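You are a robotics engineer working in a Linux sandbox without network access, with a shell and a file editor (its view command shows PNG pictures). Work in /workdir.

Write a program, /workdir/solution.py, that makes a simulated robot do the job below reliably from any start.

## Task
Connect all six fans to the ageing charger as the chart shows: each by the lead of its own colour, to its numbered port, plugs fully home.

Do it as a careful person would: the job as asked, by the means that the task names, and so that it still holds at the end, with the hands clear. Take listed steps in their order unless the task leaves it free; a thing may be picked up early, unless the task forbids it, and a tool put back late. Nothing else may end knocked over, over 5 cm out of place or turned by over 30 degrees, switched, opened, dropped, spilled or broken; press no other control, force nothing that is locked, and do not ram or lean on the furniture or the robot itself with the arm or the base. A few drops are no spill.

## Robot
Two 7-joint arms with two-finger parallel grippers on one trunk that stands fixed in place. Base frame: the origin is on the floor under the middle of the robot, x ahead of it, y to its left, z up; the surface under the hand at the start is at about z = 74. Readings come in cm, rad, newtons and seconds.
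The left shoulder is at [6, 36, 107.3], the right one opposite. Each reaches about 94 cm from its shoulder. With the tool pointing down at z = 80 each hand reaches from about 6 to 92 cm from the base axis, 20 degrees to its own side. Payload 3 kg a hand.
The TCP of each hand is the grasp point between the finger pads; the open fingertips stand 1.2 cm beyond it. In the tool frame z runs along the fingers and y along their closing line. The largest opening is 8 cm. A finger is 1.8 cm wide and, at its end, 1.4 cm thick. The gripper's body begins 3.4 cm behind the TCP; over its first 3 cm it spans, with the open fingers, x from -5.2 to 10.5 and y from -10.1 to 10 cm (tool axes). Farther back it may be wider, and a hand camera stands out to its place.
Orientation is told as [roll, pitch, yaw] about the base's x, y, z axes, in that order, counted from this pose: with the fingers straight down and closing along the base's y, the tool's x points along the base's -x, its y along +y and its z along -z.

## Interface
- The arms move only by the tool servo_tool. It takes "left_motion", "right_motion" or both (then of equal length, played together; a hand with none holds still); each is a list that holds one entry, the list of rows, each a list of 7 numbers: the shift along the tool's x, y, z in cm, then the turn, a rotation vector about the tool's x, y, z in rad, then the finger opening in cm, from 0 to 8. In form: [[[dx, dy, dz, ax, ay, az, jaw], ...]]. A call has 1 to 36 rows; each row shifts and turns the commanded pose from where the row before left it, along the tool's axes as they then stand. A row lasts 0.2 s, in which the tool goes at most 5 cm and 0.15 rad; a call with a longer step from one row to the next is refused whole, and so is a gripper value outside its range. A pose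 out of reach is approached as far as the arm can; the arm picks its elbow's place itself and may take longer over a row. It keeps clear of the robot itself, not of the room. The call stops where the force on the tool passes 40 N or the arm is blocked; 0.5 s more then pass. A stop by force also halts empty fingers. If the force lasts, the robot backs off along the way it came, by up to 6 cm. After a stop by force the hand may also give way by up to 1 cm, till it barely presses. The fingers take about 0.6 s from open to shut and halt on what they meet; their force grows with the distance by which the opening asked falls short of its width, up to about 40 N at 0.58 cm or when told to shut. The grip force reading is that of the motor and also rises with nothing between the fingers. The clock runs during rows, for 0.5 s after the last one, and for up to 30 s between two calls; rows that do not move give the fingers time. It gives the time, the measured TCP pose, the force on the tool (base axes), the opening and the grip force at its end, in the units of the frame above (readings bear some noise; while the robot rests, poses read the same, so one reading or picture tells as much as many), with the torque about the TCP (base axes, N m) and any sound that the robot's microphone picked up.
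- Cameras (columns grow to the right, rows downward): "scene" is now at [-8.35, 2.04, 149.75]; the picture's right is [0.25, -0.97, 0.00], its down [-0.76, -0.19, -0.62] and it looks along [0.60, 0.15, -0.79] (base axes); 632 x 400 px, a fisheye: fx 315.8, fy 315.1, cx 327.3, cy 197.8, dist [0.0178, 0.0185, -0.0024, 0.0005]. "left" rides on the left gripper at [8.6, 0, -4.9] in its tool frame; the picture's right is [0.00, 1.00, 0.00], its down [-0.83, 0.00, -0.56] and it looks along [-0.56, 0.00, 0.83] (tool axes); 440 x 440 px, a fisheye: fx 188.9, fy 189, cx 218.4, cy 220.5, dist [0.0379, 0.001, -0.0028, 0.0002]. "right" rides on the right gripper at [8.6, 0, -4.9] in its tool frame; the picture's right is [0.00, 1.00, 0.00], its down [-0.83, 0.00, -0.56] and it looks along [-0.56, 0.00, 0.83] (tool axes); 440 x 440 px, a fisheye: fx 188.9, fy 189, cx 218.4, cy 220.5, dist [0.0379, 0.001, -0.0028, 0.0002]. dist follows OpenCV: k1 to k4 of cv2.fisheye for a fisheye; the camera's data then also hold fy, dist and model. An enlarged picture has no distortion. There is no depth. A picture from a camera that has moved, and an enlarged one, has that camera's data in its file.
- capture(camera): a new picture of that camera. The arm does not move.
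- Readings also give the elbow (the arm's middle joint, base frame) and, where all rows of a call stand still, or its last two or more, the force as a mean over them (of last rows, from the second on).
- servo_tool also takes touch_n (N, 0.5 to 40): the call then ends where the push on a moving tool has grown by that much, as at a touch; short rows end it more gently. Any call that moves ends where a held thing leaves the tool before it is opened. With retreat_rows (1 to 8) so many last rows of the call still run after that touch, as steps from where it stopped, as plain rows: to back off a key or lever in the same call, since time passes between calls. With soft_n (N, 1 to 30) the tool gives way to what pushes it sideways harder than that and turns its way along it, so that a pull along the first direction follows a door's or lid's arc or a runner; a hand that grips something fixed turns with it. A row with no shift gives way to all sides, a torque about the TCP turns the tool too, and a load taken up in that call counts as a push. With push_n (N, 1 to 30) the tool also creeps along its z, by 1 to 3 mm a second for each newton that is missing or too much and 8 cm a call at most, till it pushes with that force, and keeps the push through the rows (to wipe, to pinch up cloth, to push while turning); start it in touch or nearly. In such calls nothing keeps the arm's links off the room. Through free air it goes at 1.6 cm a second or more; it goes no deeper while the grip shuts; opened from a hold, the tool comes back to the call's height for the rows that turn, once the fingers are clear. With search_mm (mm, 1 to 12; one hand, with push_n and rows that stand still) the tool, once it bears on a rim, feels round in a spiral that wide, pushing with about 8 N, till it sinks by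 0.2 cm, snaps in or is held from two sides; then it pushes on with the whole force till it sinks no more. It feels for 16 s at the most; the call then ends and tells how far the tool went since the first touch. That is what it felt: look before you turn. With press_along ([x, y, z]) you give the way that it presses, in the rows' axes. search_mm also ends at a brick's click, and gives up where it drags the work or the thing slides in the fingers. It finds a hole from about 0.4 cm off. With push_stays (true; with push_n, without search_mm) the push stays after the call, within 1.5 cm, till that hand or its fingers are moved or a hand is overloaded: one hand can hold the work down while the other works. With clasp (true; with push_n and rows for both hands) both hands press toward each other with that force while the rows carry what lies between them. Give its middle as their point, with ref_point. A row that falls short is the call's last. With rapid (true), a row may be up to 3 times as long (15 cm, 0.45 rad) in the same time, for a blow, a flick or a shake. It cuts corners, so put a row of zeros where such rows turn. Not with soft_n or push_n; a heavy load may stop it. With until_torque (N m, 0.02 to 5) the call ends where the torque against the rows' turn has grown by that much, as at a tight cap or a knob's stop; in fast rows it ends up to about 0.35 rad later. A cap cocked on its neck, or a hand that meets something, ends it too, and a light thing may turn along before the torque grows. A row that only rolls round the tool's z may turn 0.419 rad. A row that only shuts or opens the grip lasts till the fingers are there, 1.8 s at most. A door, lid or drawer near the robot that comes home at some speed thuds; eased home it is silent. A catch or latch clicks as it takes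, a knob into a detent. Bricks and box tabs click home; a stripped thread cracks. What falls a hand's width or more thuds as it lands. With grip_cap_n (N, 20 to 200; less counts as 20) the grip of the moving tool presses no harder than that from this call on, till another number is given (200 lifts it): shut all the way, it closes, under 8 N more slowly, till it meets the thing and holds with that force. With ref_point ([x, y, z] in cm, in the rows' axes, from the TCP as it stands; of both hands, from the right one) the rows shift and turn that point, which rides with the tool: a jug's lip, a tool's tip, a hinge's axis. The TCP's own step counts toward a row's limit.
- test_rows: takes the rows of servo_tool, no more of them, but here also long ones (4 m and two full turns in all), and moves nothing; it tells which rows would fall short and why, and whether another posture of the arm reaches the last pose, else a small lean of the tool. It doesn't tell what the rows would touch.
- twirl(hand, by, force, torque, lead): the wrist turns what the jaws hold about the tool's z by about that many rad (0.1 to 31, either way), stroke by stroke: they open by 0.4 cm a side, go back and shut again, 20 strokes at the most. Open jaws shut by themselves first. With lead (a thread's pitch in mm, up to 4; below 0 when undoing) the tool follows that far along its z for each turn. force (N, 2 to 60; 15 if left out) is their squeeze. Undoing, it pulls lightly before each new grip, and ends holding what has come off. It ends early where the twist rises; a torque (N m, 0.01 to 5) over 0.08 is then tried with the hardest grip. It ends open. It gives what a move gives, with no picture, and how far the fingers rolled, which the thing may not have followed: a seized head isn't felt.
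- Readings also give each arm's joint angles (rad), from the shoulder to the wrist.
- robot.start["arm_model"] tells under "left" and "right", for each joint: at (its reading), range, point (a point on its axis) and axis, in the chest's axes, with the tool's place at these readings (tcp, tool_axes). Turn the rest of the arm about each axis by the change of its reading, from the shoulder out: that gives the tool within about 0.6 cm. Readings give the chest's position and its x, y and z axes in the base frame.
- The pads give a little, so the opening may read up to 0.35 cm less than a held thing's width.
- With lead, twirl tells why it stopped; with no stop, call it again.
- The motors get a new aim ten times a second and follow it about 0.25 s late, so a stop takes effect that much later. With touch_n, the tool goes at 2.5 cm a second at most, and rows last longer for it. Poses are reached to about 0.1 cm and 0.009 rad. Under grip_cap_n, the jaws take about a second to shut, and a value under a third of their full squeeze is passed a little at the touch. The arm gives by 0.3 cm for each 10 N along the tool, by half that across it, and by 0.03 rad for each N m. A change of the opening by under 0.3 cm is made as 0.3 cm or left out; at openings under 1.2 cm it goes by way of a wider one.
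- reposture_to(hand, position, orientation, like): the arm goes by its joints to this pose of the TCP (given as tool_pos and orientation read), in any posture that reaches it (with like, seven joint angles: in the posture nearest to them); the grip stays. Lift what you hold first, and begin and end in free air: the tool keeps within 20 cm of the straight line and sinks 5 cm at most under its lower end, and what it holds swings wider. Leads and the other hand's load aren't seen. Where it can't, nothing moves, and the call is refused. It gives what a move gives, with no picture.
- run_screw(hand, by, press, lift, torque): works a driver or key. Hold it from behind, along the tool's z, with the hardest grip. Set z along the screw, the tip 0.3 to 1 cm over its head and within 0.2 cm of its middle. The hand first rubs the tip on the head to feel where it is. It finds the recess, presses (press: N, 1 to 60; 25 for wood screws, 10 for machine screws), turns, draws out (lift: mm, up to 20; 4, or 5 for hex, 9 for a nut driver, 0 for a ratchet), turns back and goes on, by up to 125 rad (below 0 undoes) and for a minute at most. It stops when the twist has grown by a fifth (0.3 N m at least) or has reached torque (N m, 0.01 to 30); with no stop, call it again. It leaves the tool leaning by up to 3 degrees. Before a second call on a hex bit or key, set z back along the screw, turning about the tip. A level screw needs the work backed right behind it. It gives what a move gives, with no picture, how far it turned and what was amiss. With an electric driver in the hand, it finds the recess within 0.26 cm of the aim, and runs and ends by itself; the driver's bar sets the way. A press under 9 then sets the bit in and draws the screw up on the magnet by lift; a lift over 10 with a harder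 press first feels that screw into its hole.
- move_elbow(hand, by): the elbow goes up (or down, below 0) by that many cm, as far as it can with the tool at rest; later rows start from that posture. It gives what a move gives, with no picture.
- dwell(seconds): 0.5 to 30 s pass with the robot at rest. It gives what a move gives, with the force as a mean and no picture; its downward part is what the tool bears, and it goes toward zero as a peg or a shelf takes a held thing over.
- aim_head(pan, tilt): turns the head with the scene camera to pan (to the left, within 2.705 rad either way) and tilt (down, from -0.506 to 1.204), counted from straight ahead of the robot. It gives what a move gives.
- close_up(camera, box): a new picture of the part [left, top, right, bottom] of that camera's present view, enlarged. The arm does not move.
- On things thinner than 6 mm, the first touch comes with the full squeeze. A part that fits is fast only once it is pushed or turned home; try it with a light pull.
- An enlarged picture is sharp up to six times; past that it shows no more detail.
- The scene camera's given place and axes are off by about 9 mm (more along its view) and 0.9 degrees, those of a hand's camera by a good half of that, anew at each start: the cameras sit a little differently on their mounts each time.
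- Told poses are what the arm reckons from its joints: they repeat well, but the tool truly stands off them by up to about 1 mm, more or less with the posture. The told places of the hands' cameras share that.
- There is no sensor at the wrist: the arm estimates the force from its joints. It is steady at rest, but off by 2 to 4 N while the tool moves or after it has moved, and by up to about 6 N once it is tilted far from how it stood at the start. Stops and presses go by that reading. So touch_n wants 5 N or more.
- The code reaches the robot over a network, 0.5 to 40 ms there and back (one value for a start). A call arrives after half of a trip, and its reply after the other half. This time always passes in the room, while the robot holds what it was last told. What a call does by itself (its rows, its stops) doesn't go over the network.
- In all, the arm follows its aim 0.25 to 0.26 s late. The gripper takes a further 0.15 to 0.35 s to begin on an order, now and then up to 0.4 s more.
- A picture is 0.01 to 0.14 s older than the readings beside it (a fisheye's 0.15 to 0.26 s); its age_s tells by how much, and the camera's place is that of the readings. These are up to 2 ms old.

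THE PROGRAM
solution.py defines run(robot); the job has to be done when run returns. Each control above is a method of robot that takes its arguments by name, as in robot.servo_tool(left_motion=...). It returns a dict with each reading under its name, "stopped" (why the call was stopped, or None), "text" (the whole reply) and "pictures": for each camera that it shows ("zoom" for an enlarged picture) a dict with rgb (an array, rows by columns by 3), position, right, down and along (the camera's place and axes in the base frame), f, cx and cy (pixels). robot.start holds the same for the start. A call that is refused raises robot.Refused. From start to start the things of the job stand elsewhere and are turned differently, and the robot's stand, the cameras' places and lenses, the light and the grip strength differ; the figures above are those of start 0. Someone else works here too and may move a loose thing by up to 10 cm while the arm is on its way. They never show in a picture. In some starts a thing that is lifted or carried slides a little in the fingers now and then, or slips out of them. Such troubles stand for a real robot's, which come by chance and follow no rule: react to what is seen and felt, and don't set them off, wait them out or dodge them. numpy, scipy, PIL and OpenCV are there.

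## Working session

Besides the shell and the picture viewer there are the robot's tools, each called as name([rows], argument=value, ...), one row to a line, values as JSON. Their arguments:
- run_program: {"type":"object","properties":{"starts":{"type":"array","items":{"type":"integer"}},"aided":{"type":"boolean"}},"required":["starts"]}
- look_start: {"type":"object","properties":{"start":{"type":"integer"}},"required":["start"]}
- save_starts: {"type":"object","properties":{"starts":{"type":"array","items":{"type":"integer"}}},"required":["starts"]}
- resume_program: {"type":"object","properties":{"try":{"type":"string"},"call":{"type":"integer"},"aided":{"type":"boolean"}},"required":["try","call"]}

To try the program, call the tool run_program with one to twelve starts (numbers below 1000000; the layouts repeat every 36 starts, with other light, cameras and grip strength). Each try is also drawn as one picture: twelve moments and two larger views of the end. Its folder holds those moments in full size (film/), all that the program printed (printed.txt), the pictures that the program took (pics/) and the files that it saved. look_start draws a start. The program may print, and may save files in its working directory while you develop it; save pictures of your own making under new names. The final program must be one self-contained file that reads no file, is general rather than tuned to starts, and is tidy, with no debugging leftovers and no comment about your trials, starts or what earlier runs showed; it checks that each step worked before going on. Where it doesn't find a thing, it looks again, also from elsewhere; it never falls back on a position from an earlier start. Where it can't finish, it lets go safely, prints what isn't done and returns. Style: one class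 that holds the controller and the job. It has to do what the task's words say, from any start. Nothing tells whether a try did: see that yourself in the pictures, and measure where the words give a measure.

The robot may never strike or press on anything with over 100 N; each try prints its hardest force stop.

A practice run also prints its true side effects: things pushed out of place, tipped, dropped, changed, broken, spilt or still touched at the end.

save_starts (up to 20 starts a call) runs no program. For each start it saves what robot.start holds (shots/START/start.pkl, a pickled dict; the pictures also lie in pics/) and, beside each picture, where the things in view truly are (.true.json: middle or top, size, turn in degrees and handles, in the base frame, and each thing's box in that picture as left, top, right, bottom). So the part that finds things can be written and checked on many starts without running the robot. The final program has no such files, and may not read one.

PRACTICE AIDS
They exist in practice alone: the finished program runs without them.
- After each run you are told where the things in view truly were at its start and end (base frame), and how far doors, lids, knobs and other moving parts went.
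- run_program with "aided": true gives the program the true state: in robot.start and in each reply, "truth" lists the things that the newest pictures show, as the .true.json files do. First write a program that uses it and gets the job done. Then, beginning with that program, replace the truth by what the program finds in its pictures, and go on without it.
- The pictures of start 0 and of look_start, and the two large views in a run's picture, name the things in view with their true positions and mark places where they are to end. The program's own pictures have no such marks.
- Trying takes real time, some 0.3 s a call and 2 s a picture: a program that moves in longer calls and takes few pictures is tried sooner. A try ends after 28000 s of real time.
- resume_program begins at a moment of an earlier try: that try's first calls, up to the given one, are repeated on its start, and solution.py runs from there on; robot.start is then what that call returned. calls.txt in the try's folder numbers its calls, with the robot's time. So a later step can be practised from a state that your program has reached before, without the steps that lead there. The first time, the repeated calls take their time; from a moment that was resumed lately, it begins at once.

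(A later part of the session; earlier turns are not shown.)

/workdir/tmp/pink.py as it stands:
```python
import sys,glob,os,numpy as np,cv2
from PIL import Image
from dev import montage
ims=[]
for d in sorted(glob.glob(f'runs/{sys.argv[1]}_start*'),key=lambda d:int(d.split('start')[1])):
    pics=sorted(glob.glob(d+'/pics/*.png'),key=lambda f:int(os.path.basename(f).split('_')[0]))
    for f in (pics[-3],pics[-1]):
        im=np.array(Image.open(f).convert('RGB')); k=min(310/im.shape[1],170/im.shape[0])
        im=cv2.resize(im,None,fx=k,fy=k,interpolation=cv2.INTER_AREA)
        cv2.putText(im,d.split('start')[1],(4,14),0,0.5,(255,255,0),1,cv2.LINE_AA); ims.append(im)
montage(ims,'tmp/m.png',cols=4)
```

View /workdir/tmp/m.png

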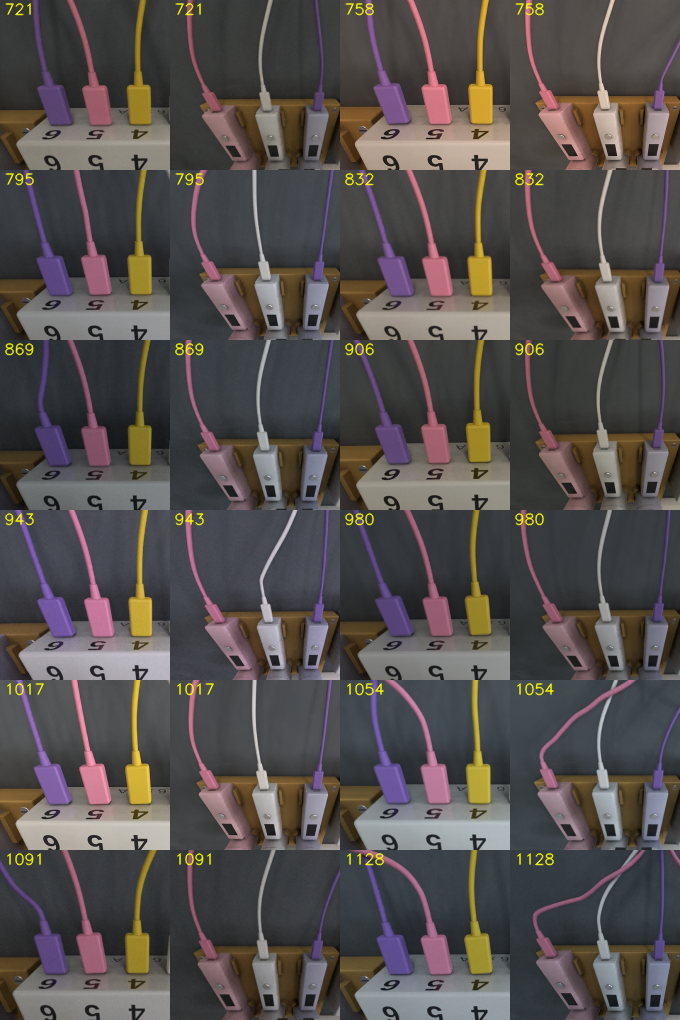

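run_program(starts=[1165,1202,1239,1276,1313,1350,1387,1424,1461,1498,1535,1572])

```text
start 1165: the program ran to its end; ended at 719 s after 548 calls; force stops 0; side effects: none; picture: runs/076_start1165/film.png
truly, at the start (base frame, cm): blue charge lead middle [58.4, 37.6, 74.2]; blue wide plug middle [69.7, 29.4, 74.4], turned -118.0 degrees; blue narrow plug middle [71.5, 32.9, 74.4], turned -118.0 degrees; yellow charge lead middle [51.6, 15.9, 74.2]; yellow wide plug middle [65.6, 16.0, 74.4], turned -81.0 degrees; yellow narrow plug middle [64.9, 19.9, 74.4], turned -81.0 degrees; green charge lead middle [57.4, 10.0, 74.2]; green wide plug middle [69.4, 7.8, 74.4], turned -120.0 degrees; green narrow plug middle [71.4, 11.3, 74.4], turned -120.0 degrees; purple charge lead middle [54.1, -4.9, 74.2]; purple wide plug middle [67.7, -2.0, 74.4], turned -86.0 degrees; purple narrow plug middle [67.9, -6.0, 74.4], turned -86.0 degrees; white charge lead middle [54.1, -18.2, 74.4]; white wide plug middle [66.6, -11.7, 74.4], turned -69.0 degrees; white narrow plug middle [67.5, -15.5, 74.4], turned -72.0 degrees; pink charge lead middle [51.1, -19.0, 74.2]
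truly, at the end (base frame, cm): blue charge lead middle [64.6, 18.8, 76.0]; blue wide plug middle [76.7, 6.5, 77.9], turned -90.0 degrees; blue narrow plug middle [76.9, 30.5, 79.0], turned -90.0 degrees; yellow charge lead middle [64.6, 12.1, 76.0]; yellow wide plug middle [76.8, 0.5, 78.0], turned -90.0 degrees; yellow narrow plug middle [76.9, 23.5, 79.0], turned -90.0 degrees; green charge lead middle [63.7, 11.1, 75.8]; green wide plug middle [76.7, 9.5, 78.0], turned -91.0 degrees; green narrow plug middle [76.9, 16.5, 79.0], turned -90.0 degrees; purple charge lead middle [63.4, -8.6, 75.8]; purple wide plug middle [76.7, -5.6, 78.0], turned -88.0 degrees; purple narrow plug middle [76.9, -12.5, 79.0], turned -90.0 degrees; white charge lead middle [64.9, -9.7, 76.2]; white wide plug middle [76.8, 3.5, 78.0], turned -90.0 degrees; white narrow plug middle [76.9, -19.5, 79.0], turned -90.0 degrees; pink charge lead middle [68.9, -18.1, 77.2]
All six fans are connected as the chart shows.

start 1202: the program ran to its end; ended at 637 s after 502 calls; force stops 0; side effects: none; picture: runs/076_start1202/film.png
truly, at the start (base frame, cm): blue charge lead middle [43.3, 11.6, 74.2]; blue wide plug middle [57.0, 8.7, 74.4], turned -94.0 degrees; blue narrow plug middle [57.2, 12.7, 74.4], turned -94.0 degrees; yellow charge lead middle [46.1, -1.3, 74.2]; yellow wide plug middle [59.9, 0.5, 74.4], turned -75.0 degrees; yellow narrow plug middle [58.8, 4.4, 74.4], turned -74.0 degrees; green charge lead middle [48.3, -8.2, 74.3]; green wide plug middle [61.6, -12.1, 74.4], turned -98.0 degrees; green narrow plug middle [62.1, -8.1, 74.4], turned -98.0 degrees; purple charge lead middle [46.5, -20.0, 74.2]; purple wide plug middle [60.3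, -18.1, 74.4], turned -91.0 degrees; purple narrow plug middle [60.3, -22.1, 74.4], turned -91.0 degrees; white charge lead middle [44.5, -30.5, 74.3]; white wide plug middle [57.7, -25.9, 74.4], turned -83.0 degrees; white narrow plug middle [58.3, -29.7, 74.4], turned -78.0 degrees; pink charge lead middle [51.1, -29.5, 74.3]
truly, at the end (base frame, cm): blue charge lead middle [54.6, 2.5, 76.1]; blue wide plug middle [66.7, -8.4, 78.0], turned -93.0 degrees; blue narrow plug middle [66.9, 15.5, 79.0], turned -90.0 degrees; yellow charge lead middle [54.8, -1.7, 76.3]; yellow wide plug middle [66.8, -14.5, 78.0], turned -90.0 degrees; yellow narrow plug middle [66.9, 8.5, 79.0], turned -90.0 degrees; green charge lead middle [53.4, -1.4, 75.8]; green wide plug middle [66.7, -5.4, 78.0], turned -93.0 degrees; green narrow plug middle [66.9, 1.5, 79.0], turned -90.0 degrees; purple charge lead middle [54.0, -20.9, 75.6]; purple wide plug middle [66.7, -20.5, 77.9], turned -90.0 degrees; purple narrow plug middle [66.9, -27.4, 78.9], turned -90.0 degrees; white charge lead middle [55.2, -22.1, 75.6]; white wide plug middle [66.7, -11.4, 77.9], turned -93.0 degrees; white narrow plug middle [66.9, -34.4, 78.9], turned -90.0 degrees; pink charge lead middle [54.7, -29.7, 76.1]
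All six fans are connected as the chart shows.

start 1239: the program ran to its end; ended at 835 s after 618 calls; force stops 0; side effects: none; picture: runs/076_start1239/film.png
truly, at the start (base frame, cm): blue charge lead middle [49.4, 20.1, 74.2]; blue wide plug middle [62.7, 16.5, 74.4], turned -96.0 degrees; blue narrow plug middle [63.3, 20.4, 74.4], turned -95.0 degrees; yellow charge lead middle [55.4, 18.1, 74.3]; yellow wide plug middle [68.2, 12.2, 74.4], turned -105.0 degrees; yellow narrow plug middle [69.0, 16.2, 74.4], turned -105.0 degrees; green charge lead middle [57.3, 9.2, 74.2]; green wide plug middle [70.4, 4.4, 74.4], turned -102.0 degrees; green narrow plug middle [71.2, 8.3, 74.4], turned -102.0 degrees; purple charge lead middle [52.9, -1.9, 74.2]; purple wide plug middle [66.9, -1.4, 74.4], turned -96.0 degrees; purple narrow plug middle [66.4, -5.4, 74.4], turned -96.0 degrees; white charge lead middle [55.2, -23.2, 74.2]; white wide plug middle [68.6, -19.4, 74.4], turned -83.0 degrees; white narrow plug middle [69.1, -23.4, 74.4], turned -83.0 degrees; pink charge lead middle [57.8, -32.2, 74.2]
truly, at the end (base frame, cm): blue charge lead middle [66.0, 13.4, 76.2]; blue wide plug middle [76.8, 1.5, 78.0], turned -90.0 degrees; blue narrow plug middle [76.9, 25.5, 79.0], turned -90.0 degrees; yellow charge lead middle [66.9, 10.7, 75.9]; yellow wide plug middle [76.7, -4.5, 78.0], turned -89.0 degrees; yellow narrow plug middle [76.9, 18.4, 79.0], turned -90.0 degrees; green charge lead middle [64.2, 5.7, 75.3]; green wide plug middle [76.7, 4.5, 77.9], turned -90.0 degrees; green narrow plug middle [76.9, 11.4, 79.0], turned -90.0 degrees; purple charge lead middle [63.5, -15.1, 75.8]; purple wide plug middle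 [76.7, -10.5, 78.0], turned -88.0 degrees; purple narrow plug middle [76.9, -17.5, 79.0], turned -90.0 degrees; white charge lead middle [64.5, -13.0, 76.1]; white wide plug middle [76.7, -1.5, 78.0], turned -90.0 degrees; white narrow plug middle [76.9, -24.5, 79.0], turned -90.0 degrees; pink charge lead middle [64.7, -20.0, 76.1]
All six fans are connected as the chart shows.

start 1276: the program ran to its end; ended at 624 s after 483 calls; force stops 0; side effects: none; picture: runs/076_start1276/film.png
truly, at the start (base frame, cm): blue charge lead middle [47.5, 18.4, 74.2]; blue wide plug middle [61.3, 16.7, 74.4], turned -89.0 degrees; blue narrow plug middle [61.2, 20.7, 74.4], turned -89.0 degrees; yellow charge lead middle [47.7, -0.3, 74.3]; yellow wide plug middle [61.2, 3.1, 74.4], turned -70.0 degrees; yellow narrow plug middle [59.6, 6.8, 74.4], turned -68.0 degrees; green charge lead middle [46.5, 0.2, 74.3]; green wide plug middle [58.8, -6.3, 74.4], turned -109.0 degrees; green narrow plug middle [60.0, -2.8, 74.4], turned -107.0 degrees; purple charge lead middle [45.0, -12.3, 74.2]; purple wide plug middle [58.9, -14.1, 74.4], turned -106.0 degrees; purple narrow plug middle [57.7, -17.9, 74.4], turned -106.0 degrees; white charge lead middle [46.4, -26.0, 74.2]; white wide plug middle [60.1, -23.5, 74.4], turned -88.0 degrees; white narrow plug middle [60.2, -27.5, 74.4], turned -88.0 degrees; pink charge lead middle [48.0, -43.4, 74.2]
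truly, at the end (base frame, cm): blue charge lead middle [54.6, 8.7, 76.2]; blue wide plug middle [66.7, -3.5, 78.0], turned -90.0 degrees; blue narrow plug middle [66.9, 20.5, 79.0], turned -90.0 degrees; yellow charge lead middle [54.8, 1.6, 76.0]; yellow wide plug middle [66.7, -9.5, 78.0], turned -88.0 degrees; yellow narrow plug middle [66.9, 13.4, 79.0], turned -89.0 degrees; green charge lead middle [53.8, 1.8, 75.9]; green wide plug middle [66.7, -0.5, 78.0], turned -92.0 degrees; green narrow plug middle [66.9, 6.5, 79.0], turned -90.0 degrees; purple charge lead middle [53.5, -19.9, 75.8]; purple wide plug middle [66.7, -15.5, 78.0], turned -89.0 degrees; purple narrow plug middle [66.9, -22.5, 79.0], turned -90.0 degrees; white charge lead middle [54.6, -18.1, 76.1]; white wide plug middle [66.8, -6.5, 78.0], turned -90.0 degrees; white narrow plug middle [66.9, -29.5, 79.0], turned -90.0 degrees; pink charge lead middle [54.7, -24.9, 76.2]
All six fans are connected as the chart shows.

start 1313: the program ran to its end; ended at 922 s after 707 calls; force stops 1, the hardest at 40 N; side effects: none; picture: runs/076_start1313/film.png
truly, at the start (base frame, cm): blue charge lead middle [37.3, 18.9, 74.1]; blue wide plug middle [50.7, 22.6, 74.4], turned -66.0 degrees; blue narrow plug middle [49.1, 26.3, 74.4], turned -66.0 degrees; yellow charge lead middle [46.6, 16.9, 74.2]; yellow wide plug middle [60.3, 19.8, 74.4], turned -70.0 degrees; yellow narrow plug middle [58.9, 23.5, 74.4], turned -70.0 degrees; green charge lead middle [48.9, 7.4, 74.2]; green wide plug middle [62.0, 2.6, 74.4], turned -102.0 degrees; green narrow plug middle [62.8, 6.6, 74.4], turned -102.0 degrees; purple charge lead middle [48.8, -7.0, 74.2]; purple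 wide plug middle [61.9, -2.1, 74.4], turned -78.0 degrees; purple narrow plug middle [62.7, -6.0, 74.4], turned -80.0 degrees; white charge lead middle [49.1, -5.9, 74.3]; white wide plug middle [61.1, -12.8, 74.4], turned -125.0 degrees; white narrow plug middle [58.8, -16.0, 74.4], turned -125.0 degrees; pink charge lead middle [45.0, -19.5, 74.2]
truly, at the end (base frame, cm): blue charge lead middle [54.6, 18.8, 76.2]; blue wide plug middle [66.7, 6.5, 78.0], turned -91.0 degrees; blue narrow plug middle [66.9, 30.6, 79.0], turned -90.0 degrees; yellow charge lead middle [54.5, 12.1, 76.2]; yellow wide plug middle [66.7, 0.5, 78.0], turned -91.0 degrees; yellow narrow plug middle [66.9, 23.5, 79.0], turned -90.0 degrees; green charge lead middle [53.4, 12.7, 75.8]; green wide plug middle [66.7, 9.5, 78.0], turned -90.0 degrees; green narrow plug middle [66.9, 16.5, 79.0], turned -90.0 degrees; purple charge lead middle [54.6, -6.6, 75.4]; purple wide plug middle [66.7, -5.5, 78.0], turned -92.0 degrees; purple narrow plug middle [66.9, -12.5, 79.0], turned -90.0 degrees; white charge lead middle [56.0, -10.3, 76.1]; white wide plug middle [66.7, 3.4, 78.0], turned -88.0 degrees; white narrow plug middle [66.9, -19.5, 79.0], turned -90.0 degrees; pink charge lead middle [55.1, -15.1, 76.0]
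All six fans are connected as the chart shows.

start 1350: the program ran to its end; ended at 852 s after 652 calls; force stops 0; side effects: none; picture: runs/076_start1350/film.png
truly, at the start (base frame, cm): blue charge lead middle [44.5, 35.9, 74.2]; blue wide plug middle [54.9, 26.5, 74.4], turned -118.0 degrees; blue narrow plug middle [57.3, 30.5, 74.4], turned -122.0 degrees; yellow charge lead middle [49.0, 27.8, 74.3]; yellow wide plug middle [61.4, 21.7, 74.4], turned -110.0 degrees; yellow narrow plug middle [62.7, 25.4, 74.4], turned -109.0 degrees; green charge lead middle [48.7, 6.9, 74.2]; green wide plug middle [62.4, 9.5, 74.4], turned -71.0 degrees; green narrow plug middle [61.0, 13.2, 74.4], turned -71.0 degrees; purple charge lead middle [48.3, -5.0, 74.2]; purple wide plug middle [60.9, 1.0, 74.4], turned -74.0 degrees; purple narrow plug middle [62.0, -2.8, 74.4], turned -74.0 degrees; white charge lead middle [44.8, -10.2, 74.2]; white wide plug middle [58.3, -8.7, 74.4], turned -81.0 degrees; white narrow plug middle [58.8, -12.5, 74.4], turned -93.0 degrees; pink charge lead middle [38.2, -22.0, 74.2]
truly, at the end (base frame, cm): blue charge lead middle [54.8, 23.7, 76.1]; blue wide plug middle [66.8, 11.5, 78.0], turned -90.0 degrees; blue narrow plug middle [66.9, 35.4, 79.0], turned -90.0 degrees; yellow charge lead middle [54.5, 17.1, 76.0]; yellow wide plug middle [66.7, 5.5, 78.0], turned -89.0 degrees; yellow narrow plug middle [66.9, 28.5, 79.0], turned -90.0 degrees; green charge lead middle [53.5, 18.3, 75.6]; green wide plug middle [66.7, 14.5, 78.0], turned -90.0 degrees; green narrow plug middle [66.9, 21.5, 79.0], turned -90.0 degrees; purple charge lead middle [53.4, -4.1, 75.8]; purple wide plug middle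 [66.7, -0.6, 78.0], turned -87.0 degrees; purple narrow plug middle [66.9, -7.5, 79.0], turned -90.0 degrees; white charge lead middle [54.8, -4.8, 76.1]; white wide plug middle [66.7, 8.5, 77.9], turned -90.0 degrees; white narrow plug middle [66.9, -14.6, 79.0], turned -90.0 degrees; pink charge lead middle [54.6, -8.6, 76.2]
All six fans are connected as the chart shows.

start 1387: the program ran to its end; ended at 934 s after 693 calls; force stops 0; side effects: none; picture: runs/076_start1387/film.png
truly, at the start (base frame, cm): blue charge lead middle [45.2, 13.5, 74.2]; blue wide plug middle [58.3, 8.9, 74.4], turned -101.0 degrees; blue narrow plug middle [59.1, 12.8, 74.4], turned -101.0 degrees; yellow charge lead middle [53.4, 13.4, 74.3]; yellow wide plug middle [67.0, 14.3, 74.4], turned -79.0 degrees; yellow narrow plug middle [66.2, 18.2, 74.4], turned -79.0 degrees; green charge lead middle [57.5, -0.3, 74.3]; green wide plug middle [69.7, 6.3, 74.4], turned -54.0 degrees; green narrow plug middle [67.3, 9.6, 74.4], turned -54.0 degrees; purple charge lead middle [52.4, -3.1, 74.3]; purple wide plug middle [66.2, -5.0, 74.4], turned -106.0 degrees; purple narrow plug middle [65.1, -8.9, 74.4], turned -105.0 degrees; white charge lead middle [48.2, -15.9, 74.3]; white wide plug middle [62.1, -13.0, 74.4], turned -88.0 degrees; white narrow plug middle [61.8, -16.9, 74.4], turned -90.0 degrees; pink charge lead middle [47.8, -19.5, 74.3]
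truly, at the end (base frame, cm): blue charge lead middle [59.8, 12.3, 76.0]; blue wide plug middle [71.7, 1.4, 78.0], turned -87.0 degrees; blue narrow plug middle [71.9, 25.4, 79.0], turned -90.0 degrees; yellow charge lead middle [59.6, 8.4, 75.9]; yellow wide plug middle [71.7, -4.5, 77.9], turned -90.0 degrees; yellow narrow plug middle [71.9, 18.5, 79.0], turned -90.0 degrees; green charge lead middle [58.7, 5.8, 75.8]; green wide plug middle [71.8, 4.5, 78.0], turned -90.0 degrees; green narrow plug middle [71.9, 11.4, 79.0], turned -90.0 degrees; purple charge lead middle [59.8, -11.9, 75.6]; purple wide plug middle [71.7, -10.5, 78.0], turned -90.0 degrees; purple narrow plug middle [71.9, -17.5, 79.0], turned -90.0 degrees; white charge lead middle [63.4, -14.6, 77.1]; white wide plug middle [71.7, -1.5, 77.9], turned -89.0 degrees; white narrow plug middle [71.9, -24.5, 79.0], turned -90.0 degrees; pink charge lead middle [64.4, -17.8, 78.1]
All six fans are connected as the chart shows.

start 1424: the program ran to its end; ended at 659 s after 507 calls; force stops 0; side effects: none; picture: runs/076_start1424/film.png
truly, at the start (base frame, cm): blue charge lead middle [52.5, 26.3, 74.2]; blue wide plug middle [66.1, 22.9, 74.4], turned -95.0 degrees; blue narrow plug middle [66.4, 26.9, 74.4], turned -95.0 degrees; yellow charge lead middle [54.9, 7.4, 74.2]; yellow wide plug middle [68.7, 9.5, 74.4], turned -69.0 degrees; yellow narrow plug middle [67.3, 13.3, 74.4], turned -68.0 degrees; green charge lead middle [49.4, 0.5, 74.2]; green wide plug middle [63.1, -1.6, 74.4], turned -91.0 degrees; green narrow plug middle [63.1, 2.2, 74.4], turned -87.0 degrees; purple charge lead middle [54.9, -16.4, 74.2]; purple wide plug middle [65.7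, -7.7, 74.4], turned -66.0 degrees; purple narrow plug middle [67.7, -11.2, 74.4], turned -63.0 degrees; white charge lead middle [51.7, -13.9, 74.4]; white wide plug middle [65.1, -17.9, 74.5], turned -114.0 degrees; white narrow plug middle [63.2, -21.6, 74.4], turned -112.0 degrees; pink charge lead middle [48.0, -35.0, 74.2]
truly, at the end (base frame, cm): blue charge lead middle [59.6, 13.8, 76.1]; blue wide plug middle [71.7, 1.5, 78.0], turned -90.0 degrees; blue narrow plug middle [71.9, 25.5, 79.0], turned -90.0 degrees; yellow charge lead middle [59.6, 7.4, 75.9]; yellow wide plug middle [71.7, -4.5, 78.0], turned -90.0 degrees; yellow narrow plug middle [71.9, 18.5, 79.0], turned -90.0 degrees; green charge lead middle [58.5, 8.9, 75.7]; green wide plug middle [71.7, 4.6, 78.0], turned -93.0 degrees; green narrow plug middle [71.9, 11.6, 79.0], turned -90.0 degrees; purple charge lead middle [58.9, -16.9, 75.7]; purple wide plug middle [71.7, -10.5, 77.9], turned -90.0 degrees; purple narrow plug middle [71.9, -17.5, 79.0], turned -90.0 degrees; white charge lead middle [59.6, -13.0, 75.9]; white wide plug middle [71.7, -1.5, 77.9], turned -91.0 degrees; white narrow plug middle [71.9, -24.4, 79.0], turned -90.0 degrees; pink charge lead middle [59.7, -19.7, 76.3]
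All six fans are connected as the chart shows.

start 1461: the program ran to its end; ended at 759 s after 570 calls; force stops 0; side effects: none; picture: runs/076_start1461/film.png
truly, at the start (base frame, cm): blue charge lead middle [54.4, 33.1, 74.2]; blue wide plug middle [67.9, 29.8, 74.4], turned -96.0 degrees; blue narrow plug middle [68.3, 33.8, 74.4], turned -96.0 degrees; yellow charge lead middle [53.3, 14.5, 74.2]; yellow wide plug middle [66.8, 15.6, 74.4], turned -85.0 degrees; yellow narrow plug middle [66.5, 19.6, 74.4], turned -76.0 degrees; green charge lead middle [55.1, 7.4, 74.3]; green wide plug middle [68.2, 2.6, 74.4], turned -102.0 degrees; green narrow plug middle [68.8, 6.5, 74.4], turned -101.0 degrees; purple charge lead middle [53.7, -11.3, 74.2]; purple wide plug middle [65.6, -4.1, 74.4], turned -67.0 degrees; purple narrow plug middle [67.2, -7.8, 74.4], turned -67.0 degrees; white charge lead middle [51.6, -17.0, 74.3]; white wide plug middle [64.8, -13.1, 74.4], turned -79.0 degrees; white narrow plug middle [65.5, -17.1, 74.4], turned -79.0 degrees; pink charge lead middle [44.9, -22.2, 74.2]
truly, at the end (base frame, cm): blue charge lead middle [59.9, 19.7, 75.9]; blue wide plug middle [71.7, 6.5, 78.0], turned -89.0 degrees; blue narrow plug middle [71.9, 30.6, 79.0], turned -90.0 degrees; yellow charge lead middle [59.6, 12.0, 76.0]; yellow wide plug middle [71.7, 0.4, 78.0], turned -88.0 degrees; yellow narrow plug middle [71.9, 23.4, 79.0], turned -90.0 degrees; green charge lead middle [59.3, 12.5, 75.7]; green wide plug middle [71.8, 9.5, 78.0], turned -90.0 degrees; green narrow plug middle [71.9, 16.4, 79.0], turned -90.0 degrees; purple charge lead middle [58.5, -10.1, 75.8]; purple wide plug middle [71.7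, -5.5, 78.0], turned -90.0 degrees; purple narrow plug middle [71.9, -12.5, 79.0], turned -90.0 degrees; white charge lead middle [59.6, -7.8, 76.2]; white wide plug middle [71.7, 3.4, 78.0], turned -87.0 degrees; white narrow plug middle [71.9, -19.5, 79.0], turned -90.0 degrees; pink charge lead middle [59.7, -14.8, 76.2]
All six fans are connected as the chart shows.

start 1498: the program ran to its end; ended at 602 s after 466 calls; force stops 0; side effects: none; picture: runs/076_start1498/film.png
truly, at the start (base frame, cm): blue charge lead middle [54.4, 39.7, 74.2]; blue wide plug middle [63.9, 29.5, 74.4], turned -129.0 degrees; blue narrow plug middle [66.4, 32.6, 74.4], turned -129.0 degrees; yellow charge lead middle [51.7, 16.4, 74.2]; yellow wide plug middle [65.5, 14.2, 74.4], turned -91.0 degrees; yellow narrow plug middle [65.5, 18.2, 74.4], turned -91.0 degrees; green charge lead middle [52.4, 8.7, 74.2]; green wide plug middle [65.3, 3.6, 74.4], turned -103.0 degrees; green narrow plug middle [66.2, 7.5, 74.4], turned -103.0 degrees; purple charge lead middle [53.2, -0.2, 74.2]; purple wide plug middle [67.1, -1.2, 74.4], turned -103.0 degrees; purple narrow plug middle [66.2, -5.1, 74.4], turned -103.0 degrees; white charge lead middle [51.4, -7.2, 74.2]; white wide plug middle [64.7, -11.4, 74.4], turned -116.0 degrees; white narrow plug middle [62.9, -15.0, 74.4], turned -116.0 degrees; pink charge lead middle [53.5, -31.6, 74.2]
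truly, at the end (base frame, cm): blue charge lead middle [59.6, 18.8, 76.2]; blue wide plug middle [71.7, 6.5, 78.0], turned -91.0 degrees; blue narrow plug middle [71.9, 30.5, 79.0], turned -90.0 degrees; yellow charge lead middle [59.6, 12.4, 76.0]; yellow wide plug middle [71.8, 0.5, 78.0], turned -90.0 degrees; yellow narrow plug middle [71.9, 23.5, 79.0], turned -90.0 degrees; green charge lead middle [58.4, 13.2, 75.8]; green wide plug middle [71.7, 9.5, 78.0], turned -91.0 degrees; green narrow plug middle [71.9, 16.4, 79.0], turned -90.0 degrees; purple charge lead middle [58.5, -8.8, 75.8]; purple wide plug middle [71.7, -5.6, 78.0], turned -87.0 degrees; purple narrow plug middle [71.9, -12.6, 79.0], turned -90.0 degrees; white charge lead middle [59.6, -8.2, 76.0]; white wide plug middle [71.7, 3.5, 78.0], turned -92.0 degrees; white narrow plug middle [71.9, -19.5, 79.0], turned -90.0 degrees; pink charge lead middle [59.8, -15.1, 76.1]
All six fans are connected as the chart shows.

start 1535: the program ran to its end; ended at 1330 s after 956 calls; force stops 0; side effects: none; picture: runs/076_start1535/film.png
truly, at the start (base frame, cm): blue charge lead middle [51.0, 36.6, 74.2]; blue wide plug middle [61.2, 27.0, 74.4], turned -125.0 degrees; blue narrow plug middle [63.5, 30.3, 74.4], turned -125.0 degrees; yellow charge lead middle [45.2, 18.9, 74.2]; yellow wide plug middle [56.8, 11.4, 74.4], turned -111.0 degrees; yellow narrow plug middle [58.7, 15.2, 74.4], turned -115.0 degrees; green charge lead middle [55.0, 21.5, 74.2]; green wide plug middle [66.5, 13.6, 74.4], turned -116.0 degrees; green narrow plug middle [68.2, 17.2, 74.4], turned -116.0 degrees; purple charge lead middle [54.7, 11.4, 74.2]; purple wide plug middle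 [67.2, 7.4, 74.4], turned -124.0 degrees; purple narrow plug middle [66.6, 3.1, 74.4], turned -117.0 degrees; white charge lead middle [54.0, -6.7, 74.2]; white wide plug middle [66.9, -12.0, 74.4], turned -121.0 degrees; white narrow plug middle [64.8, -15.4, 74.4], turned -121.0 degrees; pink charge lead middle [50.3, -22.6, 74.2]
truly, at the end (base frame, cm): blue charge lead middle [59.6, 18.6, 76.1]; blue wide plug middle [71.8, 6.5, 78.0], turned -90.0 degrees; blue narrow plug middle [71.9, 30.5, 79.0], turned -90.0 degrees; yellow charge lead middle [61.8, 6.8, 76.5]; yellow wide plug middle [71.7, 0.4, 78.0], turned -88.0 degrees; yellow narrow plug middle [71.9, 23.4, 79.0], turned -88.0 degrees; green charge lead middle [59.1, 16.6, 75.6]; green wide plug middle [71.7, 9.5, 78.0], turned -92.0 degrees; green narrow plug middle [71.9, 16.6, 78.9], turned -91.0 degrees; purple charge lead middle [67.1, -5.1, 76.7]; purple wide plug middle [71.7, -5.5, 78.0], turned 90.0 degrees; purple narrow plug middle [71.9, -12.5, 79.0], turned -90.0 degrees; white charge lead middle [59.7, -8.3, 75.8]; white wide plug middle [71.7, 3.6, 78.0], turned -92.0 degrees; white narrow plug middle [71.9, -19.5, 79.0], turned -90.0 degrees; pink charge lead middle [59.6, -13.8, 76.5]
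All six fans are connected as the chart shows.

start 1572: the program ran to its end; ended at 649 s after 508 calls; force stops 0; side effects: none; picture: runs/076_start1572/film.png
truly, at the start (base frame, cm): blue charge lead middle [40.9, 14.0, 74.2]; blue wide plug middle [53.4, 20.0, 74.4], turned -56.0 degrees; blue narrow plug middle [51.2, 23.3, 74.4], turned -56.0 degrees; yellow charge lead middle [38.1, 16.8, 74.3]; yellow wide plug middle [48.9, 8.0, 74.4], turned -120.0 degrees; yellow narrow plug middle [50.8, 11.5, 74.4], turned -121.0 degrees; green charge lead middle [43.9, -4.7, 74.3]; green wide plug middle [57.0, -2.6, 74.4], turned -77.0 degrees; green narrow plug middle [56.9, 1.4, 74.4], turned -73.0 degrees; purple charge lead middle [40.9, -11.0, 74.2]; purple wide plug middle [54.7, -9.2, 74.4], turned -89.0 degrees; purple narrow plug middle [54.7, -13.2, 74.4], turned -91.0 degrees; white charge lead middle [39.3, -21.0, 74.2]; white wide plug middle [53.2, -19.6, 74.4], turned -92.0 degrees; white narrow plug middle [53.0, -23.6, 74.4], turned -92.0 degrees; pink charge lead middle [39.2, -31.2, 74.2]
truly, at the end (base frame, cm): blue charge lead middle [49.6, 13.7, 76.1]; blue wide plug middle [61.8, 1.5, 78.0], turned -90.0 degrees; blue narrow plug middle [61.9, 25.5, 79.0], turned -90.0 degrees; yellow charge lead middle [49.6, 6.9, 75.9]; yellow wide plug middle [61.7, -4.6, 78.0], turned -86.0 degrees; yellow narrow plug middle [61.9, 18.5, 79.0], turned -90.0 degrees; green charge lead middle [52.2, 2.2, 76.1]; green wide plug middle [61.8, 4.5, 78.0], turned -90.0 degrees; green narrow plug middle [61.9, 11.5, 79.0], turned -90.0 degrees; purple charge lead middle [48.9, -11.6, 75.8]; purple wide plug middle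 [61.7, -10.6, 78.0], turned -88.0 degrees; purple narrow plug middle [61.9, -17.5, 79.0], turned -90.0 degrees; white charge lead middle [49.6, -13.3, 76.2]; white wide plug middle [61.8, -1.5, 78.0], turned -90.0 degrees; white narrow plug middle [61.9, -24.6, 79.0], turned -90.0 degrees; pink charge lead middle [49.7, -19.8, 76.2]
All six fans are connected as the chart shows.
```

```bash
cd /workdir && PYTHONPATH=$PYTHONPATH:. python3 tmp/pink.py 076; for d in runs/075_start1054 runs/076_start1313; do grep -n -i "limit\|force" $d/calls.txt | cut -c1-200 | head -5; done; head -3 runs/076_start1313/calls.txt | cut -c1-200
```

```text
1 2.7 s servo_tool
2 5.9 s servo_tool
3 7.0 s aim_head
```

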